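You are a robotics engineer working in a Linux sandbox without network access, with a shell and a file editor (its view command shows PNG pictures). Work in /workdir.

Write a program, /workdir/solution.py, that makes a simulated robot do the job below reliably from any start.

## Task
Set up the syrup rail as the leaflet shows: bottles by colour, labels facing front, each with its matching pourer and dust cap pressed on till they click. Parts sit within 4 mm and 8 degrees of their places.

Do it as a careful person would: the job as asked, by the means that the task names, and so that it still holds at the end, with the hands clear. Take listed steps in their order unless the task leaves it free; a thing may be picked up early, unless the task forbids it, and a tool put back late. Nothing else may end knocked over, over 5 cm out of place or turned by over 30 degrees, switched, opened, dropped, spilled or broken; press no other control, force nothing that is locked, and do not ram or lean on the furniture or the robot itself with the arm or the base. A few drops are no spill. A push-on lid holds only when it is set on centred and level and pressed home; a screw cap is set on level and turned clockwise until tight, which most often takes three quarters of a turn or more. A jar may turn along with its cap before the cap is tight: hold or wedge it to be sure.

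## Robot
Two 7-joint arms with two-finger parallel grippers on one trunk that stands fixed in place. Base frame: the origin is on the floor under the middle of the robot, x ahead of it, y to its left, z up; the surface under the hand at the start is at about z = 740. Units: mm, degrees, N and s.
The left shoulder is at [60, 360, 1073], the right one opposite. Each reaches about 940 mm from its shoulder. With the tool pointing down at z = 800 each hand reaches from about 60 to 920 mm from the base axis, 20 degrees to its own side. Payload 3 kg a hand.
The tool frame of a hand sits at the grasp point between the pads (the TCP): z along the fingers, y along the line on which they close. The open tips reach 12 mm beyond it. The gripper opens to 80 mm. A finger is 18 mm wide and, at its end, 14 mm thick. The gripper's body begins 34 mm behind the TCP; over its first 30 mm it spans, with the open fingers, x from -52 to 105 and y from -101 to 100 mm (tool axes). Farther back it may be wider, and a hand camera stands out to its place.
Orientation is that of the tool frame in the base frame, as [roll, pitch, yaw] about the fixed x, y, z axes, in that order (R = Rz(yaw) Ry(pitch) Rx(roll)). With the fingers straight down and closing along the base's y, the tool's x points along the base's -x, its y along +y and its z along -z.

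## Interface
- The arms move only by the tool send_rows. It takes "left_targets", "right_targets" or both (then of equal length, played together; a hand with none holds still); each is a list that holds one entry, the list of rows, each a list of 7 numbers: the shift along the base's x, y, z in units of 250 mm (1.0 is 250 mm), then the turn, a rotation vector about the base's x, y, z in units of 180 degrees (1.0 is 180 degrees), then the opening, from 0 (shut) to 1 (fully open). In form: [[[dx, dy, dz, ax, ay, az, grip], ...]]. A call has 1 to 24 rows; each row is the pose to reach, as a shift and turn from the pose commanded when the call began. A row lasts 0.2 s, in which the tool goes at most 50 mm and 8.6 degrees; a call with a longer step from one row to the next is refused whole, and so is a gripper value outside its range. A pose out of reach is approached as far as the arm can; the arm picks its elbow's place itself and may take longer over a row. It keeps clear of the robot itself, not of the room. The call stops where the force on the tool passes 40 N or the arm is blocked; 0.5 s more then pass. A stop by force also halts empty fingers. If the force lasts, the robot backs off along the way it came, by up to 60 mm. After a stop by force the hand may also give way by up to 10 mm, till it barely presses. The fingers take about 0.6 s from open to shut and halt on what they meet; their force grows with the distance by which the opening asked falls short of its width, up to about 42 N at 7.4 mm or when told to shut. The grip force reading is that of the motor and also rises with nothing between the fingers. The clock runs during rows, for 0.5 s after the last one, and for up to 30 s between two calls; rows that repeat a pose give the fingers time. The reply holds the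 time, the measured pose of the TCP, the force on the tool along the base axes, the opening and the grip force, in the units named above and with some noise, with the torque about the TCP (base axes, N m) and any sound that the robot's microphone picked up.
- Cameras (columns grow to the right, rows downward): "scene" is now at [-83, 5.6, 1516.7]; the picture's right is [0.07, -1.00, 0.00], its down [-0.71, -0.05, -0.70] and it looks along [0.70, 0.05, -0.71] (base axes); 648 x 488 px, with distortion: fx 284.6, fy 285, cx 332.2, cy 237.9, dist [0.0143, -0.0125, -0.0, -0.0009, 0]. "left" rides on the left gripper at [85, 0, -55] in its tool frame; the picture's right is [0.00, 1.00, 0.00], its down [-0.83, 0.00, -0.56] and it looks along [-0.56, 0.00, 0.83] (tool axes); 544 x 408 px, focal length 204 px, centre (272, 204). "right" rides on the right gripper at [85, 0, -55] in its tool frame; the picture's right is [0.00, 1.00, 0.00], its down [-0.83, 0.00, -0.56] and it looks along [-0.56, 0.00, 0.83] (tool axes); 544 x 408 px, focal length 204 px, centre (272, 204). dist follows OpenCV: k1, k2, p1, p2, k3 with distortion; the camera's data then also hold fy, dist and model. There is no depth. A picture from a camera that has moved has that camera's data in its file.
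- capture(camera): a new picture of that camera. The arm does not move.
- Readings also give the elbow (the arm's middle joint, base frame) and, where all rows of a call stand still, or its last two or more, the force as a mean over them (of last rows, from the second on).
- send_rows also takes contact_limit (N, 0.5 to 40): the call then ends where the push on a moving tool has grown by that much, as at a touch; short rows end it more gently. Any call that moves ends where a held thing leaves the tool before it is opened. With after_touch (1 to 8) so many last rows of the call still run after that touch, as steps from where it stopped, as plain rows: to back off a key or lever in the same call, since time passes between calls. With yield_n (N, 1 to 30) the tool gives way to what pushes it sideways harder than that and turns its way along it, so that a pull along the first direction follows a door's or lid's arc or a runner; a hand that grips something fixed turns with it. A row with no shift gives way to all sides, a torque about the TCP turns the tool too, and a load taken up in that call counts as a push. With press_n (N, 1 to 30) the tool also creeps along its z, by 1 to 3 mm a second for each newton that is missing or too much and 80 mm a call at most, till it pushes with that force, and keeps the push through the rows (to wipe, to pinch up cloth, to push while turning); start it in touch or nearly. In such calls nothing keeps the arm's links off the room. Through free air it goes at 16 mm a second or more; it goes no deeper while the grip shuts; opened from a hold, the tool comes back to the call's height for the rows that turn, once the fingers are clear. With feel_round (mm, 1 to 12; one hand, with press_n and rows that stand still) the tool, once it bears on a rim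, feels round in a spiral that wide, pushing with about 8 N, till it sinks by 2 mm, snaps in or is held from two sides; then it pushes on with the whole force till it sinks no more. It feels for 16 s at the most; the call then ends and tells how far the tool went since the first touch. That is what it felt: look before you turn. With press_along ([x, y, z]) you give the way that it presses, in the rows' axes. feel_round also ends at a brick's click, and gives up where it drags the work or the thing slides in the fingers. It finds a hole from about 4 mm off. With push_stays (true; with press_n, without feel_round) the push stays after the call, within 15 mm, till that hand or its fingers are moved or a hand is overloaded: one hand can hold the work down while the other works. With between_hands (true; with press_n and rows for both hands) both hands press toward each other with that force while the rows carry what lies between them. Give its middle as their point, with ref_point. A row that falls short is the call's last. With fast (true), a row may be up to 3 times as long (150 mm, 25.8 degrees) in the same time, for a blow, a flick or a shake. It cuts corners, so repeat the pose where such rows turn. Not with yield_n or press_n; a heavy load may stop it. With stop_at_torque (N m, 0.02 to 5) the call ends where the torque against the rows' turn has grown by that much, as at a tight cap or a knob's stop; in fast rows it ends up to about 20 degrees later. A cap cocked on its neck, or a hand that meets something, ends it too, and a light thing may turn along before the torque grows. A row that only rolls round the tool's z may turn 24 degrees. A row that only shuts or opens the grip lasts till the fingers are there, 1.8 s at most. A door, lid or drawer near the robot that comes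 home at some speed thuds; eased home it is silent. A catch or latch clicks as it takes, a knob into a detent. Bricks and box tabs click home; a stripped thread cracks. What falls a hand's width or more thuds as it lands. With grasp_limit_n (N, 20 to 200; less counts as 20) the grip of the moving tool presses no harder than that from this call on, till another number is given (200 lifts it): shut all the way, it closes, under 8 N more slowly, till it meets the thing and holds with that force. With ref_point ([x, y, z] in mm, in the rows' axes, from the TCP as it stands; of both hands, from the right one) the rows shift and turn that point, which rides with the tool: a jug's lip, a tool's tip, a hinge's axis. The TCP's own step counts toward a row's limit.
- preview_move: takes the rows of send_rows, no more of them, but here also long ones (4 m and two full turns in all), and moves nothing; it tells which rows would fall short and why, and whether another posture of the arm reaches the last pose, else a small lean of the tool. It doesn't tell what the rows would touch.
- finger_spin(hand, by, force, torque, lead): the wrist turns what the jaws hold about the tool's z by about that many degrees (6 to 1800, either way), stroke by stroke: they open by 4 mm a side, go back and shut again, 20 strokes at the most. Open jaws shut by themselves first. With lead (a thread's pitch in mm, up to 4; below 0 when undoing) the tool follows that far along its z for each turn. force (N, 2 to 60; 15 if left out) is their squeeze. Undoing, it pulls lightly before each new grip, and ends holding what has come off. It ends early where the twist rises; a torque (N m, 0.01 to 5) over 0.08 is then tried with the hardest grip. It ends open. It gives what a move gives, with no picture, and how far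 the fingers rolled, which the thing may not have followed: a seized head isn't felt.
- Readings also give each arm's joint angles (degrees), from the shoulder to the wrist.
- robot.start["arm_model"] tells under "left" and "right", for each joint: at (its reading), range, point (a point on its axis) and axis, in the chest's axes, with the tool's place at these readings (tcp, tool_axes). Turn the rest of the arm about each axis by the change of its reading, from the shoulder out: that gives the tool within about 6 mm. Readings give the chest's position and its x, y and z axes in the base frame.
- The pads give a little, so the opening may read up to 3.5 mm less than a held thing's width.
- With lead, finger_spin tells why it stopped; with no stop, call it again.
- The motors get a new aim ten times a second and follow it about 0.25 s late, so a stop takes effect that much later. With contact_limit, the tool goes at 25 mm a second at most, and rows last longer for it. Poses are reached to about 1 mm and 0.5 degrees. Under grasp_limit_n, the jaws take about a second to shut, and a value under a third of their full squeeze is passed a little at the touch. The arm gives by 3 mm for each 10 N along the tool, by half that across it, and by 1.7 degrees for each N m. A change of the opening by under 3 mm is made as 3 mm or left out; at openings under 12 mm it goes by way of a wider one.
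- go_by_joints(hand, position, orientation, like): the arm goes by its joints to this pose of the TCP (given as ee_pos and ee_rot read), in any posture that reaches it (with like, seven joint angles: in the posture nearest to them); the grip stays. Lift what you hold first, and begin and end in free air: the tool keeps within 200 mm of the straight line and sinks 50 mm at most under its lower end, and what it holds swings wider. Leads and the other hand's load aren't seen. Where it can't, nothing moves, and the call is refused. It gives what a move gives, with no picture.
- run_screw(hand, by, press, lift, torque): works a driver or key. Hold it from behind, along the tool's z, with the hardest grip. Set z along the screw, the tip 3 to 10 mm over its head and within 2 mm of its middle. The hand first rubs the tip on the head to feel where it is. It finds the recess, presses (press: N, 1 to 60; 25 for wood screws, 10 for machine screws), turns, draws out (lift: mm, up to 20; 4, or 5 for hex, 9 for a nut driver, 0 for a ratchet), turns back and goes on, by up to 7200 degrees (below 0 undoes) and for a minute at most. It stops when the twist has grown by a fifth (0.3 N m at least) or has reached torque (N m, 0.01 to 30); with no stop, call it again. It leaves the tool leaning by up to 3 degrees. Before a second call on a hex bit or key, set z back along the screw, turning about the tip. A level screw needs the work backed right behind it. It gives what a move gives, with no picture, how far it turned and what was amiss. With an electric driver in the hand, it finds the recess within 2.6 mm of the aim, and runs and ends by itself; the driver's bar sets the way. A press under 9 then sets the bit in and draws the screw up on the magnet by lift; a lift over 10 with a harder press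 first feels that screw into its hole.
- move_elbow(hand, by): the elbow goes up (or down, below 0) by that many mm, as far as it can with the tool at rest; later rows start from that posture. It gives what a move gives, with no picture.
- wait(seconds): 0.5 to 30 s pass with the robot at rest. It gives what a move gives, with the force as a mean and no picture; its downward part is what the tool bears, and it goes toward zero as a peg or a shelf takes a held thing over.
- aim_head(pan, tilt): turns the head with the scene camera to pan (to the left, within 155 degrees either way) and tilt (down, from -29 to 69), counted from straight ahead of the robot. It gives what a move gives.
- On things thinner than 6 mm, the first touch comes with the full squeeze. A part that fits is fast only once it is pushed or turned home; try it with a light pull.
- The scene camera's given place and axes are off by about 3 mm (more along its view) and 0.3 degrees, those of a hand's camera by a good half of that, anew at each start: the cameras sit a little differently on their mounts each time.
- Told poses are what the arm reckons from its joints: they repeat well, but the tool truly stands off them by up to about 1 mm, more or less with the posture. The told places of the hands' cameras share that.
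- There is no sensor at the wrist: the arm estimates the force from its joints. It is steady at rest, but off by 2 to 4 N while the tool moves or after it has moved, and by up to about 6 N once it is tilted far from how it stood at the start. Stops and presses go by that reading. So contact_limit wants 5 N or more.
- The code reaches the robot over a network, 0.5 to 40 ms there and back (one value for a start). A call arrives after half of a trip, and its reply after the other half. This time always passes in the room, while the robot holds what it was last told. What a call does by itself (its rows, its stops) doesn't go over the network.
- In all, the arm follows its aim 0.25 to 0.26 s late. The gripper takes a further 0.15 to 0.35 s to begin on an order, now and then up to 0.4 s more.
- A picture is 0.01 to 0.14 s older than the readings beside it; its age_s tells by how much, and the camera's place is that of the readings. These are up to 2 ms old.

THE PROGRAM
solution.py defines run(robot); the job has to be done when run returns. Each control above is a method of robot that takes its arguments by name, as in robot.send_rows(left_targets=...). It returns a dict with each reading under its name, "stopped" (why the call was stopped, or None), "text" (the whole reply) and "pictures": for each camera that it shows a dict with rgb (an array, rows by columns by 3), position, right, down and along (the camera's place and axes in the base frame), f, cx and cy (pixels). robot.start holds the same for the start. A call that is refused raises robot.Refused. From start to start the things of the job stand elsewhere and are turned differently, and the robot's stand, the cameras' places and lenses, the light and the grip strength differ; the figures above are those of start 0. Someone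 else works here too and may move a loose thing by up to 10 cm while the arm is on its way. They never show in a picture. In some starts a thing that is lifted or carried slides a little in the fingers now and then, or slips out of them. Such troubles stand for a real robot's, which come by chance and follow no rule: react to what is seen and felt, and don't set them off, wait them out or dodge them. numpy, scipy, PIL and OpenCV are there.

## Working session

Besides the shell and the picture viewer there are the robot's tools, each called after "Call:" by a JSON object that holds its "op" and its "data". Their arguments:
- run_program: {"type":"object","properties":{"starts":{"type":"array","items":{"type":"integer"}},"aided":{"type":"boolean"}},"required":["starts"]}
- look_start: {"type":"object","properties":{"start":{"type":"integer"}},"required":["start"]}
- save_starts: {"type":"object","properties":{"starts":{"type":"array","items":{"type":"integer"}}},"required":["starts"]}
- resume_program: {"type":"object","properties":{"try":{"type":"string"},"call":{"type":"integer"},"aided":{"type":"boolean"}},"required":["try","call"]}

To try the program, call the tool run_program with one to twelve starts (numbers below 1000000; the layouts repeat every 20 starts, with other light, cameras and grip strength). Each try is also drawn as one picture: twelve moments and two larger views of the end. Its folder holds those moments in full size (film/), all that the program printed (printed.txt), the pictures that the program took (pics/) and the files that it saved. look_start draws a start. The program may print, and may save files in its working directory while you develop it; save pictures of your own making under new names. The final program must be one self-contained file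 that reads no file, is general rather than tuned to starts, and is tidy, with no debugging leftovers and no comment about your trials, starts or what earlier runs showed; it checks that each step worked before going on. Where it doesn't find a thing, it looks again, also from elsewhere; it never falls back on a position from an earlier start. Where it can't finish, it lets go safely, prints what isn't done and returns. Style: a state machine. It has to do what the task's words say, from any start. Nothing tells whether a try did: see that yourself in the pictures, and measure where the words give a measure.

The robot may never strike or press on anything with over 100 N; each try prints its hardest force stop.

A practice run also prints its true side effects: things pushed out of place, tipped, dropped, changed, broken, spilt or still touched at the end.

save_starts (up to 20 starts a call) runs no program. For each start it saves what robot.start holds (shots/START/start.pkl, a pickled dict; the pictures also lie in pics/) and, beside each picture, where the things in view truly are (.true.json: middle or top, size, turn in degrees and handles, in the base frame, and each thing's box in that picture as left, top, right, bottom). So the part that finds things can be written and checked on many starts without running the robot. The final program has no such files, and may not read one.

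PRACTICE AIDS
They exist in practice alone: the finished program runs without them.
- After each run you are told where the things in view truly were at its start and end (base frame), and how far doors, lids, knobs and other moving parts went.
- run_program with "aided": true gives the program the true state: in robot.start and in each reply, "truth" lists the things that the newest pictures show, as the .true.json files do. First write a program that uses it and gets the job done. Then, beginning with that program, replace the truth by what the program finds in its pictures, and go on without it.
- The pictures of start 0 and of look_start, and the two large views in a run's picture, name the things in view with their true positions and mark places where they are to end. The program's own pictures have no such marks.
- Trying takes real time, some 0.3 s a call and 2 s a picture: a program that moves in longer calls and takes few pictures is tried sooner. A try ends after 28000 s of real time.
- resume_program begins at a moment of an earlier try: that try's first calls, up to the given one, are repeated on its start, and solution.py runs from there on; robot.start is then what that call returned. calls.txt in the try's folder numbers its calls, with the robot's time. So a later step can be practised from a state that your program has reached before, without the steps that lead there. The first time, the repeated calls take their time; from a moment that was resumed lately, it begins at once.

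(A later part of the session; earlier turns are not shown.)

```bash
cd /workdir; cat src/c_plan.py
```

```text
# --------------------------------------------------------------------------------------
# Planning: where the hand fits, which grasp serves both ends of a transfer, which way to go
# --------------------------------------------------------------------------------------

GRASP_SPINS = np.arange(0.0, 360.0, 15.0)
MOST_SKEW = 30.0
LIFT = {"bottle": 55.0, "pourer": 45.0, "cap": 45.0}
LEAST_CLEARANCE, TRAVEL_CLEARANCE = 1.5, 22.0
RELAY_COST, SWITCH_COST, BALKED_COST = 70.0, 8.0, 50.0
RISES = (30.0, 60.0, 100.0, 140.0, 190.0)
POSE_WEIGHTS, CORNER_COST = np.array([1.0, 1.0, 1.0, 1.5, 2.0]), 40.0
VIEW_TILTS = {-15.0: 14.0, 0.0: 0.0, 15.0: 3.0}  # with their costs: steep views show little of upright faces


class Obstacles:
    """The things on the table as points, to be held against the hand, the arm and the load."""

    def __init__(self, things):
        self.points = np.vstack([thing.skin() for thing in things])
        self.low = np.concatenate([np.full(len(thing.skin()), isinstance(thing, Block)) for thing in things])

    def distances(self, pose, gap, joints, joint_axes):
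        """How far each point is from the hand and the arm, and the hand from the table."""
        axes, boxes = tool_axes(pose[3], pose[4]), gripper_boxes(gap)
        local = (self.points - pose[:3]) @ axes
        local[:, 1] = abs(local[:, 1])
        near = (abs(local[:, 0] - 30) < 125) & (local[:, 1] < 145) & (local[:, 2] < 55)
        outside = np.maximum(boxes[:, 0::2] - local[near, None], local[near, None] - boxes[:, 1::2])
        distance = np.full(len(local), 40.0)
        distance[near] = outside.max(2).min(1)
        elbow, wrist, across = joints[3], joints[5], joint_axes[5] * WRIST_HALF_LENGTH
        forearm_end = wrist + 100.0 * unit(elbow - wrist)
        high = self.points[:, 2] > min(wrist[2], elbow[2]) - 170.0
        links = np.minimum(segment_distance(self.points[high], wrist - across, wrist + across) - WRIST_RADIUS,
                           segment_distance(self.points[high], forearm_end, elbow) - FOREARM_RADIUS)
        distance[high] = np.minimum(distance[high], links)
        lowest = min((box_corners(boxes) @ axes[2]).min() + pose[2], wrist[2] - abs(across[2]) - WRIST_RADIUS)
        return distance, lowest - TABLE_Z

    def load_clearance(self, part):
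        offset = self.points - part.base
        height = offset @ part.axis
        radius = np.linalg.norm(offset - height[:, None] * part.axis, axis=1)
        heights, radii = np.array(part.shape.outline).T
        beyond = np.maximum(heights[0] - height, height - heights[-1])
        ends = part.base[2] + heights[[0, -1]] * part.axis[2] - radii.max() * np.hypot(*part.axis[:2])
        return min(np.maximum(radius - radii.max(), beyond).min(), ends.min() - TABLE_Z)

    def sight_clearance(self, eye, target):
        return segment_distance(self.points[~self.low], eye, target + 25.0 * unit(eye - target)).min()


@dataclass
class Transfer:
    arm: Arm
    pick: np.ndarray   # the tool pose at which the part is grasped
    goal: Part         # the part as it is to be set down
    azimuth: float     # of the tool as it sets the part down
    final: bool        # whether that is its seat, or a stop on the way
    cost: float


class Planner:
    def __init__(self, world, arms):
        self.world, self.arms = world, arms
        self.balked = []  # grasps that met something unforeseen

    def obstacles(self, *but):
        return Obstacles(self.world.things(*but))

    def pose_costs(self, arm, poses, gap, lift, obstacles, target):
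        """How awkward each pose is; infinite where the hand can't get there from above."""
        poses = arm.kinematics.within_twist(poses)
        room, joints, joint_axes = arm.kinematics.solve(np.vstack([poses, raised(poses, lift)]))
        room = room.reshape(2, -1).min(0)
        costs = np.full(len(poses), np.inf)
        for i in np.flatnonzero(room > 0):
            pose = poses[i]
            distance, over_table = obstacles.distances(pose, gap, joints[i], joint_axes[i])
            if min(distance.min(), over_table) < LEAST_CLEARANCE:
                continue
            eye = pose[:3] + tool_axes(pose[3], pose[4]) @ CAMERA_PLACE + UP * lift / 2
            costs[i] = (0.4 * abs(pose[4]) + 0.5 * max(pose[4], 0.0) + 0.6 * max(0.0, 25.0 - room[i])
                        + 2.5 * max(0.0, 14.0 - distance[~obstacles.low].min())
                        + 0.5 * max(0.0, 16.0 - obstacles.sight_clearance(eye, target))
                        + 0.02 * abs(arm.kinematics.twist(pose))
                        + sum(BALKED_COST for other in self.balked
                              if math.dist(pose[:3], other[:3]) < 10.0 and abs(skew_of(pose[3] - other[3])) < 35.0))
        return costs, poses

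    def grasp_pose(self, part, azimuth, tilt):
        """The tool on a part's axis, or as much higher as keeps the finger tips off what it rests on."""
        point = part.grip_point
        tilt += lean_of(part.axis, azimuth)
        tips = (box_corners(FINGER_BOXES[:1]) @ tool_axes(azimuth, tilt)[2]).min()
        return np.array([*point[:2], max(point[2], self.world.surface(point) - tips + 2.0), azimuth, tilt])

    def grasps(self, arm, part, obstacles):
        """Costs and poses of the grasps of a part, by tilt and by spin from the way that it faces.

        A part that lies may be taken a little askew: the jaws turn it square as they close.
        """
        point, tilts, skews = part.grip_point, part.shape.tilts, abs(skew_of(GRASP_SPINS)) * part.lies
        costs, poses = np.full((len(tilts), len(GRASP_SPINS)), np.inf), np.zeros((len(tilts), len(GRASP_SPINS), 5))
        if np.linalg.norm(point - arm.kinematics.shoulder) < 1000.0:
            fits = skews <= MOST_SKEW
            chosen = [self.grasp_pose(part, part.facing + turn, tilt) for tilt in tilts for turn in GRASP_SPINS[fits]]
            found = self.pose_costs(arm, chosen, part.shape.opening, LIFT[part.kind], obstacles, point)
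            costs[:, fits], poses[:, fits] = found[0].reshape(len(tilts), -1), found[1].reshape(len(tilts), -1, 5)
        return costs + skews, poses

    def stops(self, part):
        """Places where a part can be set down on the way, to be taken anew."""
        world = self.world
        others = [p for p in world.parts.values() if p is not part and p.base is not None]
        if part.kind == "pourer":
            holes = map(world.tray.points, world.tray_holes)
            return [hole for hole in holes if all(np.linalg.norm(p.base - hole) > 25 for p in others)]
        taken = np.vstack([thing.skin() for thing in world.things(part)])[:, :2]
        spots = np.array(list(itertools.product(range(400, 780, 25), range(-250, 520, 25), [TABLE_Z])))
        free = np.array([np.linalg.norm(taken - spot[:2], axis=1).min() for spot in spots])
        way = segment_distance(spots, part.base, world.seat(part).base + UP)
        reach = np.array([np.linalg.norm(spots[:, :2] - arm.kinematics.shoulder[:2], axis=1) for arm in self.arms])
        reach = reach.min(0) if part.kind == "bottle" else reach.max(0)
        merit = 3.0 * np.minimum(free, 110.0) - 0.3 * way - abs(reach - 640.0)
        chosen = []
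        for i in np.argsort(-merit):
            if free[i] > 60.0 and len(chosen) < 3 and all(np.linalg.norm(spots[i] - c) > 80 for c in chosen):
                chosen.append(spots[i])
        return chosen

    def transfers(self, part):
        """Ways to move a part toward its seat, the best first."""
        obstacles, seat = self.obstacles(part), self.world.seat(part)
        at_seat = self.obstacles(part, *([] if part.kind == "bottle" else [self.world.below(part)]))
        keyed = part.kind == "bottle"
        picks = {arm: self.grasps(arm, part, obstacles) for arm in self.arms}
        found = []

        def costs_at(goal, around):
            """Each by arm: of this grasp, and of a later one when the part has stood upright."""
            costs = {fallen: {arm: self.grasps(arm, replace(goal, fallen=fallen), around)[0] for arm in self.arms}
                     for fallen in {part.fallen, False}}
            return costs[part.fallen], costs[False]

        def consider(arm, costs, goal, final):
            """costs[tilt, spin at the pick, spin at the put]"""
            for tilt, layer in enumerate(costs):
                for first, second in zip(*np.unravel_index(np.argsort(layer, axis=None)[:3], layer.shape)):
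                    if np.isfinite(layer[first, second]):
                        target = goal(first, second)
                        azimuth = seat.facing + GRASP_SPINS[second] if final else GRASP_SPINS[second]
                        found.append(Transfer(arm, picks[arm][1][tilt, first], target, azimuth, final,
                                              layer[first, second] + (SWITCH_COST if arm.parked else 0.0)))

        same_spin = np.where(np.eye(len(GRASP_SPINS)), 0.0, np.inf if keyed else 0.0)
        puts, later_puts = costs_at(seat, at_seat)
        for arm in self.arms if part.label_known or not keyed else ():
            consider(arm, picks[arm][0][:, :, None] + puts[arm][:, None, :] + same_spin, lambda *_: seat, True)
        if min((transfer.cost for transfer in found), default=np.inf) > RELAY_COST:
            for base in self.stops(part):
                there, later_picks = costs_at(part.moved(base, np.eye(3)), obstacles)
                # The cost of going on from the stop, for each way that the part may face there.
                onward = np.array([min((np.roll(later_picks[arm], -turn, 1)[:, :, None] + later_puts[arm][:, None, :]
                                        + same_spin).min() for arm in self.arms) for turn in range(len(GRASP_SPINS))])
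                index = np.arange(len(GRASP_SPINS))
                onward = onward[(index[None, :] - index[:, None]) % len(index)] + RELAY_COST / 2
                for arm in self.arms:
                    consider(arm, picks[arm][0][:, :, None] + there[arm][:, None, :] + onward,
                             lambda first, second: part.moved(base, spin(GRASP_SPINS[second] - GRASP_SPINS[first])),
                             False)
        return sorted(found, key=lambda transfer: transfer.cost)

    def viewpoints(self, target, distances, preference, but=()):
        """Arms and tool poses from which a hand camera looks at a point, the best first.

        preference gives a cost for each azimuth of the camera.
        """
        obstacles, in_the_way = self.obstacles(), self.obstacles(*but)
        choices = np.array(list(itertools.product(np.arange(0.0, 360.0, 15.0), VIEW_TILTS, distances)))
        choices = choices[np.isfinite(preference(choices[:, 0]))]
        azimuth, tilt, distance = choices.T
        axes = tool_axes(azimuth, tilt)
        eyes = target - distance[:, None] * (axes @ CAMERA_ALONG)
        found = []
        for arm in self.arms:
            poses = arm.kinematics.within_twist(np.column_stack([eyes - axes @ CAMERA_PLACE, azimuth, tilt]))
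            room, joints, joint_axes = arm.kinematics.solve(poses)
            for i in np.flatnonzero(room > 3.0):
                if self.clearance(obstacles, poses[i], joints[i], joint_axes[i], FULL_GAP, None) > TRAVEL_CLEARANCE:
                    cost = (preference(azimuth[i]) + VIEW_TILTS[tilt[i]] + 0.1 * distance[i]
                            + 0.6 * max(0.0, 25.0 - room[i]) + 0.03 * abs(poses[i, 3] - arm.pose[3])
                            + 2.0 * max(0.0, 30.0 - in_the_way.sight_clearance(eyes[i], target))
                            + (SWITCH_COST if arm.parked else 0.0))
                    found.append((cost, arm, poses[i]))
        return [(arm, pose) for _, arm, pose in sorted(found, key=lambda entry: entry[0])]

    def routes(self, arm, start, goal, gap, load=None):
        """Ways that are clear and in reach, as lists of corners, the shortest first.

        load is the carried part with its base and frame in the tool's axes.
        """
        kinematics, shoulder = arm.kinematics, arm.kinematics.shoulder[:2]
        goal = kinematics.within_twist(goal)
        obstacles = self.obstacles(*([load[0]] if load else []))

        def passable(poses, upright=False):
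            # Near its ends the way may come as close to things as the ends themselves do.
            from_ends = np.minimum(*(np.linalg.norm((poses - end) * POSE_WEIGHTS, axis=1) for end in (start, goal)))
            needed = np.minimum(TRAVEL_CLEARANCE, 5.0 + 0.4 * from_ends)
            for pose, room, joints, joint_axes, way, need in zip(poses, *kinematics.solve(poses), from_ends, needed):
                yield (room >= 0 or way < 25.0) and (
                    upright or self.clearance(obstacles, pose, joints, joint_axes, gap, load) >= need)

        stops = [raised(end, rise) for end in (start, goal) for rise in RISES]
        for share, radius, height in itertools.product((0.0, 0.5, 1.0), (480.0, 620.0), (1030.0, 1130.0)):
            pose = start + share * (goal - start)
            stops.append(np.array([*(shoulder + radius * unit(pose[:2] - shoulder)), height, *pose[3:]]))
        stops = np.array(stops)
        nodes = np.vstack([start, goal, stops[list(passable(stops))]])
        lengths = np.linalg.norm((nodes[:, None] - nodes) * POSE_WEIGHTS, axis=2) + CORNER_COST
        checked = set()
        while (before := dijkstra(lengths, indices=1, return_predecessors=True)[1])[0] >= 0:
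            path = [0]
            while path[-1] != 1:
                path.append(before[path[-1]])
            legs = list(zip(path, path[1:]))
            for a, b in legs:
                upright = abs(nodes[a] - nodes[b])[[0, 1, 3, 4]].max() < 3.0
                if (a, b) not in checked and not all(passable(line_of_poses(nodes[a], nodes[b], 15.0, 6.0), upright)):
                    break
                checked.add((a, b))
            else:
                yield list(nodes[path[1:]])
                a, b = max(legs, key=lambda leg: lengths[leg])
            lengths[a, b] = lengths[b, a] = np.inf

    @staticmethod
    def clearance(obstacles, pose, joints, joint_axes, gap, load):
        distance, over_table = obstacles.distances(pose, gap, joints, joint_axes)
        least = min(distance.min(), over_table)
        if load:
            part, base, frame = load
            axes = tool_axes(pose[3], pose[4])
            least = min(least, obstacles.load_clearance(part.moved(pose[:3] + axes @ base, axes @ frame)))
        return least
```

```bash
cd /workdir; cat src/e_job.py
```

```text
# --------------------------------------------------------------------------------------
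# The job
# --------------------------------------------------------------------------------------

State = enum.Enum("State", "START SURVEY READ_TAGS SEARCH CHOOSE EXAMINE READ_LABEL PLAN APPROACH GRASP CARRY INSERT "
                           "PRESS RELEASE VERIFY RECOVER LET_GO INSPECT FINISH DONE")

MOST_TRIES, MOST_HITCHES = 7, 40
OVERVIEWS = ((480.0, 230.0), (560.0, 130.0), (420.0, 330.0), (600.0, 300.0))  # for the left hand; the right mirrors it
OVERVIEW_HEIGHT = 1130.0
PRESS_FORCES = (20.0, 26.0, 30.0)
SEAT_TOLERANCE, LABEL_TOLERANCE = 4.5, 4.0
HOPS = [(0.0, 0.0)] + [tuple(radius * heading(angle)[:2]) for radius, count in ((2.5, 6), (5.0, 10))
                       for angle in np.arange(count) * 360.0 / count]


class Job:
    def __init__(self, robot):
        self.robot = robot
        self.world = World()
        self.arms = [Arm(robot, side) for side in ("left", "right")]
        self.planner = Planner(self.world, self.arms)
        self.eyes = Eyes(robot, self.world)
        self.arm = self.part = self.transfer = self.way_back = None
        self.overview, self.surveyed, self.lost_at = [], False, None
        self.put_off = set()
        self.surveys = self.hitches = 0

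    def run(self):
        state = State.START
        while state is not State.DONE:
            try:
                state = getattr(self, state.name.lower())()
            except (Hitch, self.robot.Refused) as hitch:
                print(f"{state.name.lower()}, {self.part or 'table'}: {hitch}")
                self.hitches += 1
                state = State.RECOVER if self.hitches < MOST_HITCHES else State.FINISH

    # Getting somewhere, and looking.

    def way(self, arm, start, goal, gap, load, before=(), after=()):
        """A route that both the planner and the robot's own preview accept, or None."""
        for route in itertools.islice(self.planner.routes(arm, start, goal, gap, load), 3):
            for other in self.arms:
                if other is not arm and arm is self.arm:
                    self.park(other)
            if arm.can_follow([*before, *route, *after]):
                return route
        return None

    def go(self, arm, goal):
        load = arm.held and (arm.held, arm.held_base, arm.held_frame)
        route = self.way(arm, arm.pose, goal, arm.gap, load)
        if route:
            arm.move(*route)
            arm.raise_elbow()
        return route is not None

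    def park(self, arm):
        if not arm.parked and not self.go(arm, arm.park_pose):
            raise Hitch(f"no way for the {arm.side} arm to its rest")
        arm.untwist()

    def travel(self, arm, goal):
        """Brings an arm to a pose, with the other one out of the way. Returns whether there was a way."""
        self.arm = arm
        return self.go(arm, goal)

    def look_at(self, target, distances, preference, but=()):
        for arm, pose in self.planner.viewpoints(target, distances, preference, but)[:12]:
            if self.travel(arm, pose):
                if arm.gap < FULL_GAP - 5.0:
                    arm.set_gap(FULL_GAP)
                return self.eyes.look(arm)
        raise Hitch("no place to look from")

    def lose(self, thing, why):
        """Gives up trusting what is known of the table."""
        self.surveyed, self.lost_at = False, thing.base
        if isinstance(thing, Part):
            thing.base, thing.done, thing.label_known, thing.disturbed = None, False, False, True
        raise Hitch(why)

    def check_neighbours(self, view):
        near = [part for part in self.world.parts.values() if part.base is not None and not part.done
                and part is not self.part and np.linalg.norm(part.base - view.gripper.base) < 300.0]
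        for part in self.eyes.absent([view], near):
            self.lose(part, f"the {part} is not where it was")

    def check_hand(self):
        view = self.eyes.look(self.arm)
        if not (self.arm.grips(self.part) and self.eyes.locate_in_hand(view, self.arm)):
            raise Hitch("not seen in the hand")
        return view

    def put_pose(self):
        arm, goal = self.arm, self.transfer.goal
        azimuth = self.transfer.azimuth
        if self.part.kind == "bottle" and self.transfer.final:
            azimuth = arm.pose[3] + wrap(goal.facing - self.part.facing)
        return arm.kinematics.within_twist(arm.pose_to_bring(goal, azimuth))

    # The states. Each returns the next one.

    def start(self):
        for arm in self.arms:
            arm.move(np.array([*arm.place[:2], OVERVIEW_HEIGHT, 0.0, 0.0]), arm.park_pose)
        return State.SURVEY

    def survey(self):
        """Looks over the whole table with all three cameras, each time from other places."""
        world, (x, y) = self.world, OVERVIEWS[self.surveys % len(OVERVIEWS)]
        self.arm, self.part, self.overview = None, None, []
        self.surveys += 1
        for arm in self.arms:
            self.park(arm)
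        for arm in self.arms:
            arm.set_gap(FULL_GAP)
            arm.move(np.array([x, arm.kinematics.sense * y, OVERVIEW_HEIGHT, 0.0, 0.0]))
            self.overview.append(self.eyes.look(arm))
            arm.move(arm.park_pose)
        self.overview.append(self.eyes.look())
        rail = copy.copy(world.rail)
        for name, shade in (("rail", "steel"), ("tray", "wood"), ("leaflet", "paper")):
            if not self.eyes.find_block(self.overview, getattr(world, name), shade):
                raise Hitch(f"the {name} is not to be seen")
        for part in world.parts.values():
            if part.done and np.linalg.norm(world.rail.base - rail.base) > 6.0:
                part.base, part.frame = world.rail.points(rail.local(part.base)), world.seat(part).frame
        for part in self.eyes.absent(self.overview, [part for part in world.parts.values() if not part.done]):
            part.base, part.label_known, part.disturbed = None, False, True
        self.find_missing(self.overview, ["bottle"])
        return State.SEARCH if world.pockets else State.READ_TAGS

    def read_tags(self):
        """Looks closely at the rail, from one side and the other, until its tags are legible."""
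        rail, views = self.world.rail, []
        facing = rail.facing
        for turn in (125.0, -55.0, 55.0, -125.0):
            views.append(self.look_at(rail.points((0, 0, 30)), (300.0, 380.0),
                                      lambda azimuth: abs(wrap(azimuth - facing - turn))))
            if self.eyes.locate(views, rail, 10.0) and self.eyes.read_tags(views):
                return State.SEARCH
        raise Hitch("the rail's tags can't be made out")

    def find_missing(self, views, kinds):
        for part in self.world.parts.values():
            if part.kind in kinds and part.base is None and self.eyes.find_part(views, part):
                if part.kind == "bottle" and not part.disturbed:
                    self.eyes.read_label(views, part)

    def search(self):
        """Looks closely where something was lost, or else at the tray, for the parts whose places aren't known."""
        world = self.world
        target = world.tray.base if self.lost_at is None else self.lost_at
        view = self.look_at(np.array([*target[:2], TABLE_Z + 40.0]), (300.0, 360.0),
                            lambda azimuth: 0.2 * abs(wrap(azimuth - 70.0 * (self.surveys - 1))))
        self.find_missing([*self.overview, view], KINDS)
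        pourers = [part.base for part in world.parts.values() if part.kind == "pourer" and part.base is not None]
        if self.surveys == 1:
            world.tray_holes = [world.tray.local(base) for base in pourers if world.tray.covers(base)]
        missing = [part for part in world.parts.values() if part.base is None and part.tries < MOST_TRIES]
        for part in missing:
            part.tries, part.disturbed = part.tries + 2, True
        self.surveyed = not missing
        if self.surveyed or self.surveys % 2:
            self.lost_at = None
        return State.CHOOSE

    def choose(self):
        """Takes the leaflet's steps in order, and within a step the farthest seat first."""
        world = self.world
        if not self.surveyed:
            return State.SURVEY
        for kind in KINDS:
            waiting = [part for part in world.parts.values() if part.kind == kind and not part.done
                       and part.tries < MOST_TRIES and (kind == "bottle" or world.below(part).done)]
            if waiting:
                if self.put_off.issuperset(waiting):
                    self.put_off.clear()
                    for part in waiting:
                        part.tries += 1
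                shoulders = np.array([arm.kinematics.shoulder for arm in self.arms])
                self.part = max(waiting, key=lambda part: (
                    part not in self.put_off, np.linalg.norm(world.seat(part).base - shoulders, axis=1).min()))
                if self.part.disturbed:
                    return State.EXAMINE
                unread = kind == "bottle" and not self.part.label_known and not self.part.fallen
                return State.READ_LABEL if unread else State.PLAN
        return State.INSPECT

    def examine(self):
        """Looks from two sides at a part that was disturbed, to tell whether it stands, or how it lies."""
        part = self.part
        distances = np.array([120.0, 180.0, 260.0]) + 5.0 * part.radius
        views = [self.look_at(part.middle, distances, np.zeros_like, [part])]
        first = self.arm.pose[3]
        views.append(self.look_at(part.middle, distances, lambda azimuth: abs(abs(wrap(azimuth - first)) - 90.0), [part]))
        if not self.eyes.find_part(views, part):
            part.tries += 1
            self.lose(part, "not where it seemed to be")
        part.disturbed = False
        return State.CHOOSE

    def read_label(self):
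        """Reads which way a bottle faces from one end of its label. If none can be seen, what is known stands."""
        part, seat = self.part, self.world.seat(self.part)
        for sides in ((65.0, -65.0), (65.0, -65.0), (47.0,), (-47.0,)):
            view = self.look_at(part.at(75.0), (250.0, 300.0), but=[part], preference=lambda azimuth: 0.5 * np.min(
                [abs(wrap(azimuth + 180.0 - part.facing - side)) for side in sides], 0))
            if not self.eyes.locate([view], part, 20.0):
                self.lose(part, "not where it was")
            if self.eyes.read_label([view], part):
                break
        part.done = (part.label_known and np.linalg.norm(part.base - seat.base) < SEAT_TOLERANCE
                     and abs(wrap(part.facing - seat.facing)) < LABEL_TOLERANCE)
        return State.CHOOSE if part.done else State.PLAN

    def plan(self):
        """Picks a grasp that serves both ends of the way, and brings the hand above it."""
        part = self.part
        for transfer in self.planner.transfers(part)[:16]:
            arm, lift = transfer.arm, LIFT[part.kind]
            axes, taken = tool_axes(*transfer.pick[3:]), part.squared(transfer.pick[3])
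            load = part, axes.T @ (taken.base - transfer.pick[:3]), axes.T @ taken.frame
            turn = transfer.azimuth, transfer.pick[4] - lean_of(part.axis, transfer.pick[3])
            put = np.array([*(transfer.goal.base - tool_axes(*turn) @ load[1]), *turn])
            put = arm.kinematics.within_twist(put)
            ends = raised(transfer.pick, lift), raised(put, lift)
            if (next(self.planner.routes(arm, *ends, part.shape.width, load), None) and self.travel(arm, ends[0])
                    and self.way(arm, *ends, part.shape.width, load, [transfer.pick, ends[0]], [put])):
                self.transfer = transfer
                return State.APPROACH
        self.put_off.add(part)
        return State.CHOOSE

    def approach(self):
        """Makes sure, from just above, that the part and its neighbours are still where they were."""
        arm, part, expected, pick = self.arm, self.part, copy.copy(self.part), self.transfer.pick
        arm.set_gap(part.shape.opening)
        view = self.eyes.look(arm)
        if not self.eyes.locate([view], part, 20.0):
            part.tries += 1
            self.lose(part, "not where it was")
        self.check_neighbours(view)
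        turn = wrap(part.facing - expected.facing)
        if np.linalg.norm(part.base - expected.base) > 6.0 or abs(turn) > 8.0:
            part.label_known, part.disturbed = False, True
            part.tries += 1
            return State.CHOOSE
        self.transfer.pick = self.planner.grasp_pose(part, pick[3] + turn, pick[4] - lean_of(expected.axis, pick[3]))
        return State.GRASP

    def grasp(self):
        arm, part, pick = self.arm, self.part, self.transfer.pick
        part.tries += 1
        arm.move(raised(pick, LIFT[part.kind]))
        if arm.lower(pick, step=5.0, limit=7.0):
            self.planner.balked.append(pick)
            raise Hitch("touched something on the way down")
        arm.set_gap(0.0)
        if not arm.grips(part):
            raise Hitch(f"the fingers closed to {arm.gap:.1f} mm")
        taken, across = part.squared(pick[3]), arm.axes[:, 1]
        part.base, part.frame = taken.base - across * ((taken.grip_point - arm.place) @ across), taken.frame
        self.way_back = replace(self.transfer, goal=copy.copy(part), azimuth=pick[3], final=False)
        arm.hold(part)
        arm.clicked = False
        if part.kind != "bottle" and np.linalg.norm(part.base - self.world.seat(part).base) < SEAT_TOLERANCE:
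            return State.PRESS
        arm.move(raised(pick, LIFT[part.kind]), step=12.0)
        self.check_hand()
        return State.CARRY

    def carry(self):
        """Brings the part above its goal, and measures both there."""
        arm, part = self.arm, self.part
        for _ in range(4):
            above = raised(self.put_pose(), LIFT[part.kind])
            if not self.travel(arm, above):
                raise Hitch("no way to its place")
            view = self.check_hand()
            if self.transfer.final:
                self.check_neighbours(view)
                if not self.eyes.locate([view], self.world.below(part), 8.0):
                    self.lose(self.world.below(part), "its place is not where it was")
                self.transfer.goal = self.world.seat(part)
            if abs(raised(self.put_pose(), LIFT[part.kind]) - above).max() < 4.0:
                return State.INSERT
        raise Hitch("it does not keep still in the hand")

    def insert(self):
        """Lowers the part till it touches. If it stands on a rim, tries again a little aside."""
        arm, part, goal = self.arm, self.part, self.transfer.goal
        for hop in HOPS:
            pose = self.put_pose() + [*hop, 0, 0, 0]
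            arm.move(raised(pose, part.shape.entry + 6.0), step=12.0)
            arm.clicked = False
            arm.lower(raised(pose, -4.0))
            if part.base[2] - goal.base[2] < part.shape.entry / 3:
                return State.PRESS if self.transfer.final and part.kind != "bottle" else State.RELEASE
            arm.move(raised(arm.pose, 6.0))
            self.check_hand()
        raise Hitch("it does not go in")

    def press(self):
        for force in PRESS_FORCES:
            self.arm.press(force)
            if self.arm.clicked:
                break
        return State.RELEASE

    def release(self):
        arm, part, goal = self.arm, self.part, self.transfer.goal
        arm.held = None
        part.base, part.frame = np.array([*part.base[:2], goal.base[2]]), spin(part.facing - goal.facing) @ goal.frame
        arm.set_gap(part.shape.opening)
        arm.back_off(LIFT[part.kind])
        return State.VERIFY

    def verify(self):
        """A pourer or cap is done if it clicked and is seen on its seat. For a bottle the label decides."""
        part = self.part
        self.put_off.clear()
        if not self.eyes.locate([self.eyes.look(self.arm)], part, 8.0):
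            self.lose(part, "not where it was set down")
        if part.kind == "bottle" and not part.fallen:
            return State.READ_LABEL
        part.done = self.arm.clicked and np.linalg.norm(part.base - self.world.seat(part).base) < SEAT_TOLERANCE
        return State.CHOOSE

    def recover(self):
        """Puts back what is still held; else draws the hand clear and looks for what it lost."""
        arm, part = self.arm, self.part
        if arm and arm.held and arm.grips(part):
            if self.transfer is self.way_back:
                return State.LET_GO
            self.transfer = self.way_back
            arm.back_off(45.0)
            return State.CARRY
        if arm and part and part.base is not None:
            arm.held, part.label_known, part.disturbed = None, False, True
            part.base, part.frame = self.world.settled(part, part.base), spin(part.facing)
            arm.set_gap(part.shape.opening)
            arm.back_off(45.0)
            if not self.eyes.locate([self.eyes.look(arm)], part, 20.0):
                self.lose(part, "not where it was")
        return State.CHOOSE

    def let_go(self):
        """Sets down what the hand holds right where it is."""
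        arm, part = self.arm, self.part
        arm.held = None
        arm.lower(raised(arm.pose, TABLE_Z - part.base[2] - 4.0), step=5.0)
        arm.set_gap(part.shape.opening)
        arm.back_off(LIFT[part.kind])
        self.lose(part, "set down on the way")

    def inspect(self):
        """Looks at the finished rail from the front. What is amiss from two sides is done again."""
        world, self.part = self.world, None
        doubted = [part for part in world.parts.values() if part.done]
        for turn in (30.0, -30.0):
            if doubted:
                view = self.look_at(world.rail.points((0, 0, 150)), (330.0, 400.0),
                                    lambda azimuth: abs(wrap(azimuth + 180.0 - world.front - turn)))
                doubted = self.eyes.absent([view], doubted)
        for part in doubted:
            self.lose(part, f"the {part} is no longer on its seat")
        return State.FINISH

    def finish(self):
        for step in [self.let_go] * bool(self.arm and self.arm.held) + [partial(self.park, arm) for arm in self.arms]:
            try:
                step()
            except (Hitch, self.robot.Refused) as hitch:
                print(f"finish: {hitch}")
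            self.arm = None
        missing = [str(part) for part in self.world.parts.values() if not part.done]
        print("Not done: " + ", ".join(missing) if missing else "The syrup rail is set up.")
        return State.DONE


def run(robot):
    Job(robot).run()
```

```bash
cd /workdir; cat src/d_eyes.py
```

```text
# --------------------------------------------------------------------------------------
# Seeing: things are found by their colour, and measured by laying their edges on a picture
# --------------------------------------------------------------------------------------

# The middle and the reach of each hue, with the table taken for white.
HUES = {"red": (-6, 20), "yellow": (49, 13), "green": (130, 30), "blue": (222, 20), "purple": (270, 24),
        "wood": (26, 12)}
GRID_STEP = 6.0
TABLE_GRID = np.stack(np.meshgrid(np.arange(250.0, 1100.0, GRID_STEP), np.arange(-620.0, 720.0, GRID_STEP),
                                  [TABLE_Z], indexing="ij"), -1)[:, :, 0]
PAD_OUTLINE = np.array([(9, 1, 9.6), (9, 9, 9.6), (9, 9, -4.9), (-9, 9, -4.9), (-9, 1, -4.9)])
# The edges that a part shows. Outlines of its pieces: (height, radius) pairs, shade, pixels between samples.
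SILHOUETTES = {
    "bottle": [(((143.7, 13.7), (168, 13.7)), "glass", 1.5), (((4, 25.9), (108, 25.9), (140, 13.5)), "glass", 4)],
    "pourer": [(((0, 14.4), (10.5, 14.3)), "own", 2), (((50.1, 2.5),), "black", 1)],
    "cap": [(((0.3, 7.8), (22, 7.8), (24.2, 6.3), (25.7, 3)), "own", 2)],
}
# More of them, which tell a part that lies from one that stands.
FALLEN_SILHOUETTES = {
    "bottle": [],
    "pourer": [(((-18.5, 6.6), (-1, 7.6)), "black", 2), (((16, 4), (50, 4)), "glass", 2)],
    "cap": [],
}
# Rings on it: height, radius, whether the shade lies above (1) or below (-1), shade, pixels between samples.
RINGS = {
    "bottle": [(168.1, 13.4, 1, "glass", 1.5), (154.5, 13.8, -1, "own", 1), (143.9, 13.8, 1, "own", 1.5),
               (104, 26.2, 1, "own", 4), (85, 26.2, -1, "own", 4), (65.5, 26.2, 1, "own", 4)],
    "pourer": [(-18.5, 6.4, 1, "black", 2)],
    "cap": [],
}
# Rings (height, radius) that lie inside a part's own colour from wherever it is seen.
PATCHES = {"bottle": ((75, 15), (112, 15), (125, 12), (148, 8)), "pourer": ((5, 10), (9, 10)),
           "cap": ((6, 3), (13, 3), (20, 3))}
LEAST_SUPPORT = {"pads": 0.4, "block": 0.3, "part": 0.19, "held": 0.13}
LEAST_COLOURING = 0.35
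SLIDE_PROOF = {"bottle": 1.12, "pourer": 1.35, "cap": 1.5}  # how much better a part must fit to count as slid
TAG_POINTS = np.array(list(itertools.product(np.linspace(-22, 22, 9), [-38.5], (14, 18, 26, 30))))
LABEL_RADIUS, LABEL_REACH = 26.2, 82.5
LABEL_HEIGHTS = np.r_[89.0:101.0:6j, 68.0:82.0:6j, 51.0:62.0:6j]  # on its pale top, coloured band and pale foot


def ramp(value, none, full):
    return np.clip((value - none) / (full - none), 0.0, 1.0)


def blocked(boxes, eye, points):
    """Which of the points lie behind or in one of the boxes, seen from the eye."""
    with np.errstate(divide="ignore", invalid="ignore"):
        shares = (boxes.reshape(-1, 3, 2) - eye[:, None]) / (points - eye)[..., None, :, None]
    enter, leave = shares.min(-1).max(-1), shares.max(-1).min(-1)
    return ((0 < enter) & (enter < leave) & (enter < 1)).any(-1)


class View:
    """A picture with its camera, and with the gripper that is in the way."""

    def __init__(self, picture, arm, whites):
        self.eye = np.array(picture["position"], float)
        self.axes = np.array([picture["right"], picture["down"], picture["along"]], float)
        self.focal = np.array([picture["f"], picture.get("fy", picture["f"])])
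        self.centre = np.array([picture["cx"], picture["cy"]]) - 0.5
        self.distortion = picture.get("dist")
        self.gripper = None
        if arm:
            self.eye = arm.place + arm.axes @ (CAMERA_PLACE + arm.camera_shift)
            self.gripper, self.gap = Thing(arm.place, arm.axes), arm.gap
        self.rgb = cv2.GaussianBlur(np.asarray(picture["rgb"], np.float32), (0, 0), 0.6)
        if arm not in whites:
            table = TABLE_GRID[20:-20:3, 20:-20:3]
            whites[arm] = np.median(self.sample(self.rgb, self.project(table))[self.sees(table)], 0)
        self.rgb /= whites[arm]
        self.shades = {}

    def project(self, points):
        local = (points - self.eye) @ self.axes.T
        flat = local[..., :2] / np.maximum(local[..., 2:], 1.0)
        if self.distortion is not None:
            k1, k2, p1, p2, k3 = self.distortion
            square = (flat ** 2).sum(-1, keepdims=True)
            flat = (flat * (1 + square * (k1 + square * (k2 + square * k3)) + 2 * flat @ [[p2], [p1]])
                    + square * [p2, p1])
        return (self.centre + self.focal * flat).astype(np.float32)

    @staticmethod
    def sample(image, pixels):
        values = cv2.remap(image, pixels.reshape(-1, pixels.shape[-2], 2), None, cv2.INTER_LINEAR,
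                           borderMode=cv2.BORDER_REPLICATE)
        return values.reshape(pixels.shape[:-1] + image.shape[2:])

    def sees(self, points, things=()):
        """Which points are in the picture, and hidden neither by the gripper nor by one of the things."""
        pixels = self.project(points)
        seen = ((pixels > 2) & (pixels < np.array(self.rgb.shape[1::-1]) - 3)).all(-1)
        screens = [thing.screen(self.eye) for thing in things]
        if self.gripper:
            boxes = gripper_boxes(self.gap + 3.0)[:6]
            screens.append((self.gripper, np.vstack([boxes, boxes * [1, 1, -1, -1, 1, 1]])))
        for thing, boxes in screens:
            seen[seen] = ~blocked(boxes, thing.local(self.eye), thing.local(points[seen]))
        return seen

    def shade(self, name):
        """How well each pixel fits a colour or a material, from 0 to 1."""
        if name not in self.shades:
            hue, saturation, value = cv2.split(cv2.cvtColor(self.rgb, cv2.COLOR_RGB2HSV))
            strength = saturation * value / (value + 0.3)
            if name in HUES:
                middle, reach = HUES[name]
                shade = ramp(abs(wrap(hue - middle)), reach, reach / 2) * ramp(strength, 0.12, 0.26)
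            elif name == "black":
                shade = ramp(value, 0.5, 0.3) * ramp(strength, 0.2, 0.12)
            else:
                cool = ramp((self.rgb[..., 2] - self.rgb[..., 0]) / value.clip(0.1), 0.02, 0.08)
                light = ramp(value, 0.9, 1.1)
                shade = cool * ramp(strength, 0.2, 0.14) * (light if name == "paper" else 1 - light)
            self.shades[name] = shade.astype(np.float32)
        return self.shades[name]

    def contrast(self, points, normals, shade):
        """How much of an edge there is at each point; with a shade, that is to be on its inner side."""
        pixels = self.project(points)
        step = self.sample(self.rgb, pixels - normals) - self.sample(self.rgb, pixels + normals)
        size = np.sqrt(np.einsum("...i,...i", step, step))
        contrast = size / (size + 0.3)
        if shade:
            inner, outer = (self.sample(self.shade(shade), pixels + reach * normals) for reach in (-2.5, 2.5))
            contrast *= inner * (1.0 - 0.7 * outer)
        return contrast

    def edge(self, line, shade, spacing, others):
        """The points of a line that can be seen, with normals that point to its right."""
        lengths = np.linalg.norm(np.diff(self.project(line), axis=0), axis=1).clip(1e-3, 400.0)
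        way = np.concatenate([[0.0], np.cumsum(lengths)])
        marks = np.linspace(0.0, way[-1], int(way[-1] / spacing) + 2)
        line = np.column_stack([np.interp(marks, way, column) for column in line.T])
        points, along = (line[1:] + line[:-1]) / 2, np.diff(self.project(line), axis=0) + 1e-6
        seen = self.sees(points, others)
        return points[seen], (unit(along)[seen, ::-1] * [-1, 1]).astype(np.float32), shade


def silhouette(view, part, outline):
    """The outline of a convex turned body, with the body on its left."""
    points = part.points(np.vstack([ring(height, radius, 48) for height, radius in outline]))
    order = cv2.convexHull(view.project(points), clockwise=True, returnPoints=False)[:, 0]
    return points[np.append(order, order[0])]


def near_arc(view, part, height, radius):
    """The side of a ring that faces the camera; what lies above it is on its left."""
    eye = part.local(view.eye)
    reach = 0.9 * math.degrees(math.acos(min(radius / np.hypot(*eye[:2]), 0.99)))
    return part.points(heading(bearing(eye) + np.linspace(-reach, reach, 25)) * radius + UP * height)


def lines_of(view, thing):
    """The lines that a thing shows: each with the shade on its left, if any, and the pixels between its samples."""
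    if isinstance(thing, Leaflet):
        return [(thing.points(thing.face[[0, 1, 2, 3, 0]]), "paper", 4)]
    if isinstance(thing, Block):
        rim = ring(RAIL_SIZE[2], POCKET_RADIUS, 48)[np.arange(49) % 48]
        rims = [rim + [x, 0, 0] for x in POCKETS if thing.size == RAIL_SIZE]
        return [(thing.points(line), None, 3) for line in [thing.face[[0, 1, 2, 3, 0]], *rims]]
    if not isinstance(thing, Part):
        return [(thing.points((PAD_OUTLINE + [0, view.gap / 2, 0]) * [1, side, 1])[::-side], "black", 2)
                for side in (1, -1)]
    shades = {"own": thing.colour, "black": "black", "glass": None}
    pieces = SILHOUETTES[thing.kind] + (FALLEN_SILHOUETTES[thing.kind] if thing.disturbed or thing.fallen else [])
    return ([(silhouette(view, thing, outline), shades[shade], spacing) for outline, shade, spacing in pieces]
            + [(near_arc(view, thing, height, radius)[::side], shades[shade], spacing)
               for height, radius, side, shade, spacing in RINGS[thing.kind]])


def edges_of(view, thing, others):
    if type(thing) is Thing:
        view = copy.copy(view)
        view.gripper = None
    edges = [view.edge(*line, others) for line in lines_of(view, thing)]
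    return [edge for edge in edges if len(edge[0])]


def fit(views, thing, moves, others=(), pivot=None):
    """Lays a thing's edges on the pictures. Returns it so moved, and the mean contrast under its edges.

    Each move is a shift and a turn about the pivot, as far as the thing may be off either way.
    """
    moves, support = np.array(moves, float), 0.0
    for scope in (1.0, 0.0):
        edges = [(view, *edge) for view in views for edge in edges_of(view, thing, others)]
        count = sum(len(points) for _, points, _, _ in edges)
        if count < 12:
            return thing, 0.0
        centre = thing.base if pivot is None else pivot

        def motions(amounts):
            twists = np.atleast_2d(amounts) @ moves
            turns = Rotation.from_rotvec(twists[:, 3:], degrees=True).as_matrix()
            return turns, centre + twists[:, :3] - turns @ centre

        def carried(points, amounts):
            turns, shifts = motions(amounts)
            return points @ turns.transpose(0, 2, 1) + shifts[:, None]

        def merit(amounts):
            return sum(view.contrast(carried(points, amounts), normals, shade).sum(1)
                       for view, points, normals, shade in edges) / count * (1 - 0.01 * (amounts ** 2).sum(-1))

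        pixels = np.hstack([view.project(carried(points, np.eye(len(moves)) / 10)) - view.project(points)
                            for view, points, _, _ in edges])
        span = 10 * np.sqrt((pixels ** 2).sum(2).mean(1)).clip(0.1)
        grid = np.array(list(itertools.product(*(np.arange(-n, n + 1) / max(n, 1)
                                                 for n in np.ceil(scope * span / 1.6)))))
        best = grid[np.argmax(np.concatenate([merit(batch) for batch in np.array_split(grid, len(grid) // 500 + 1)]))]
        simplex = best + np.vstack([np.zeros(len(moves)), np.diag(0.8 / span)])
        result = minimize(lambda amounts: -merit(amounts)[0], best, method="Nelder-Mead",
                          options={"initial_simplex": simplex, "xatol": 0.03 / span.max(), "fatol": 1.0})
        (turn,), (shift,) = motions(result.x)
        thing, support = thing.moved(turn @ thing.base + shift, turn @ thing.frame), -result.fun
    return thing, support


def shifts(*vectors):
    return [(*vector, 0, 0, 0) for vector in vectors]


def level_moves(shift, turn=0.0):
    return shifts((shift, 0, 0), (0, shift, 0)) + [(0, 0, 0, 0, 0, turn)] * (turn > 0)


def evidence(views, shade, points, others=()):
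    """How well each point fits a shade, as a mean over the views that show it."""
    seen = np.array([view.sees(points, others) for view in views])
    values = np.array([view.sample(view.shade(shade), view.project(points)) for view in views])
    return (values * seen).sum(0) / seen.sum(0).clip(1)


def scan(views, shade, inside, outside, turns):
    """The place on the table and the frame at which a pattern of points fits a shade best."""
    points = np.vstack([inside, outside])
    weights = np.concatenate([np.full(len(inside), 1 / len(inside)), np.full(len(outside), -0.7 / len(outside))])
    layers = {z: evidence(views, shade, TABLE_GRID + z * UP) for z in np.unique(points[:, 2])}
    found = []
    for turn in turns:
        steps = np.rint(points @ spin(turn).T / GRID_STEP).astype(int)
        score = sum(weight * np.roll(layers[z], -step[:2], (0, 1))
                    for weight, step, z in zip(weights, steps, points[:, 2]))
        found.append((score.max(), TABLE_GRID.reshape(-1, 3)[score.argmax()], spin(turn)))
    return max(found, key=lambda entry: entry[0])[1:]


def face_pattern(corners):
    """Points just inside and just outside a rectangle."""
    sides = corners[[1, 3]] - corners[0]
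    halves = np.linalg.norm(sides, axis=1) / 2
    inside, outside = (np.array(list(itertools.product(*(np.linspace(-1, 1, 7)[:, None] * (halves + margin)).T)))
                       for margin in (-8.0, 14.0))
    outside = outside[(abs(outside) > halves).any(1)]
    return [(corners.mean(0) + points @ unit(sides)).round() for points in (inside, outside)]


def label_of(views, bottle, others):
    """The way that a bottle's label faces, and whether one of its ends was seen squarely enough to be sure."""
    angles = np.arange(0.0, 360.0, 0.5)
    points = bottle.points(heading(angles) * LABEL_RADIUS + LABEL_HEIGHTS[:, None, None] * UP)
    cover, slope, ends = np.zeros((3, len(angles)))
    for view in views:
        squarely = (unit(bottle.local(view.eye) * [1, 1, 0] - heading(angles) * LABEL_RADIUS) * heading(angles)).sum(1)
        seen = view.sees(points, others).all(0) & (squarely > 0.4)
        above, band, below = view.sample(view.rgb.min(2), view.project(points)).reshape(3, -1, len(angles)).mean(1)
        stripe = (above + below) / 2 - band
        strength = (np.minimum(above, below) - band) / (above + 0.05)
        cover += (2.0 * ramp(strength, 0.0, 0.3) - 1.0) * squarely * seen
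        clear = np.roll(seen, 16) & np.roll(seen, -16) & (squarely > 0.65)
        slope += gaussian_filter1d(stripe, 6.0, order=1, mode="wrap") * clear
        ends += (np.roll(strength, -16) - np.roll(strength, 16)) * clear
    reach = round(2 * LABEL_REACH)
    match = (abs(wrap(angles - angles[:, None])) < LABEL_REACH) @ cover
    rough = angles[np.argmax(gaussian_filter1d(match, 6.0, mode="wrap"))]
    best = np.argmax((np.roll(slope, reach) - np.roll(slope, -reach)) * (abs(wrap(angles - rough)) < 12.0))
    step = (np.roll(ends, reach) - np.roll(ends, -reach))[best]
    return bottle.facing + (angles[best] if step > 0.15 else rough), step > 0.35


def patch_of(part):
    return np.vstack([ring(height, radius, 6) for height, radius in PATCHES[part.kind]])


def colouring(views, part, others, least_seen=0.3):
    """The share of a part's coloured patch that has its colour; NaN if too little is in view to tell."""
    points = part.points(patch_of(part))
    seen = np.any([view.sees(points, others) for view in views], 0)
    return evidence(views, part.colour, points, others)[seen].mean() if seen.mean() > least_seen else math.nan


def tags_of(views, rail, others):
    """The place of each colour's tag on the rail's -y side, and how distinct the faintest one is."""
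    points = rail.points(TAG_POINTS + np.outer(POCKETS, [1, 0, 0])[:, None])
    sums = sum((view.sample(view.rgb, view.project(points)) * view.sees(points, [rail, *others])[..., None]).sum(1)
               for view in views)
    tints = unit(sums + 1.0) @ heading(np.array([0.0, 120.0, 240.0]))
    matches = heading(np.array([HUES[colour][0] for colour in COLOURS], float)) @ (tints - tints.mean(0)).T
    _, order = linear_sum_assignment(matches, maximize=True)
    return {colour: POCKETS[i] for colour, i in zip(COLOURS, order)}, matches[range(len(order)), order].min()


class Eyes:
    """Takes the pictures and keeps the world up to date with them."""

    def __init__(self, robot, world):
        self.robot, self.world = robot, world
        self.whites = {}

    def look(self, arm=None):
        """A view from a hand's camera, or from the head's. The pads show how a hand's camera sits on its mount."""
        camera = arm.side if arm else "scene"
        picture = self.robot.capture(camera=camera)["pictures"][camera]
        view = View(picture, arm, self.whites)
        if arm and not arm.camera_shift.any():
            pads, support = fit([view], view.gripper, shifts(*6.0 * np.eye(3)))
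            if support > LEAST_SUPPORT["pads"]:
                arm.camera_shift = -view.gripper.local(pads.base)
                view = View(picture, arm, self.whites)
        return view

    def locate(self, views, thing, reach, guesses=None):
        """Measures where a thing is, within reach of its known place or of a guess. Returns whether it is there."""
        others, is_part = self.world.things(thing), isinstance(thing, Part)
        fits = [fit(views, guess, level_moves(reach, 16.0 * guess.lies), others, guess.middle) if is_part
                else fit(views, guess, level_moves(reach, reach / 4), others)
                for guess in ([thing] if guesses is None else guesses)]
        if is_part:
            fits = [(found, support) for found, support in fits
                    if not (colouring(views, found, others) < LEAST_COLOURING or found.overlaps(others))]
        found, support = max(fits, key=lambda entry: entry[1], default=(None, 0.0))
        if support < LEAST_SUPPORT["part" if is_part else "block"]:
            return False
        thing.base, thing.frame = found.base, found.frame
        if is_part:
            thing.fallen = thing.lies
        return True

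    def find_block(self, views, block, shade):
        """Looks all over the table for the rail, the tray or the leaflet. Returns whether it was found."""
        known = block.base is not None
        turns = block.facing + np.arange(-88.0, 90.0, 4.0) if known else np.arange(0.0, 360.0, 4.0)
        guess = block.moved(*scan(views, shade, *face_pattern(block.face), turns))
        return self.locate(views, block, 14.0, [guess] + [block] * known)

    def find_part(self, views, part):
        """Looks all over the table for a part. Returns whether it was found."""
        others, reach, guesses = self.world.things(part), part.radius + 6.0, []
        for posture in part.postures():
            patch, places = posture.points(patch_of(part)), self.world.settled(part, TABLE_GRID)
            places = places[evidence(views, part.colour, places + patch.mean(0)) > 0.2]
            scores = evidence(views, part.colour, places[:, None] + patch, others).mean(1) if len(places) else []
            for _ in range(2 if posture.lies else 4):
                if np.max(scores, initial=0.0) > LEAST_COLOURING:
                    place = places[scores.argmax()]
                    guesses.append(posture.moved(place + posture.base, posture.frame))
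                    scores[np.linalg.norm(places - place, axis=1) < reach] = 0.0
        return self.locate(views, part, reach, guesses)

    def absent(self, views, parts):
        """Those of the parts whose colour the views show not to be at their places."""
        return [part for part in parts if part.base is not None
                and colouring(views, part, self.world.things(part), least_seen=0.8) < LEAST_COLOURING / 2]

    def read_tags(self, views):
        """Finds the rail's front, and which pocket takes which colour. Returns whether the tags were legible."""
        rail = self.world.rail
        for frame in (rail.frame, rail.frame @ spin(180.0)):
            pockets, faintest = tags_of(views, rail.moved(rail.base, frame), self.world.things(rail))
            if faintest > 0.03:
                rail.frame, self.world.pockets = frame, pockets
                return True
        return False

    def read_label(self, views, bottle):
        """Turns a bottle's frame to its label. Returns whether a sure reading bore out the one before."""
        facing, sure = label_of(views, bottle, self.world.things(bottle))
        if sure or not bottle.label_known:
            bottle.label_known = sure and abs(wrap(facing - bottle.facing)) < 25.0
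            bottle.frame = spin(facing)
        return sure and bottle.label_known

    def locate_in_hand(self, view, arm):
        """Measures how far the held part has slid in the fingers. Returns whether it is there."""
        part, across = arm.held, arm.axes[:, 1]
        others, ahead = self.world.things(part), np.cross(across, UP)
        kept, kept_support = fit([view], part, shifts(1.5 * ahead, across), others)
        slid, slid_support = max((fit([view], part.moved(kept.base - drop * UP, part.frame),
                                      shifts(11.0 * ahead, 2.5 * UP), others) for drop in range(-5, 26, 5)),
                                 key=lambda entry: entry[1])
        if slid_support > SLIDE_PROOF[part.kind] * kept_support and np.linalg.norm(slid.base - part.base) > 2.5:
            part.base = slid.base
            arm.hold(part)
        return max(kept_support, slid_support) > LEAST_SUPPORT["held"]
```

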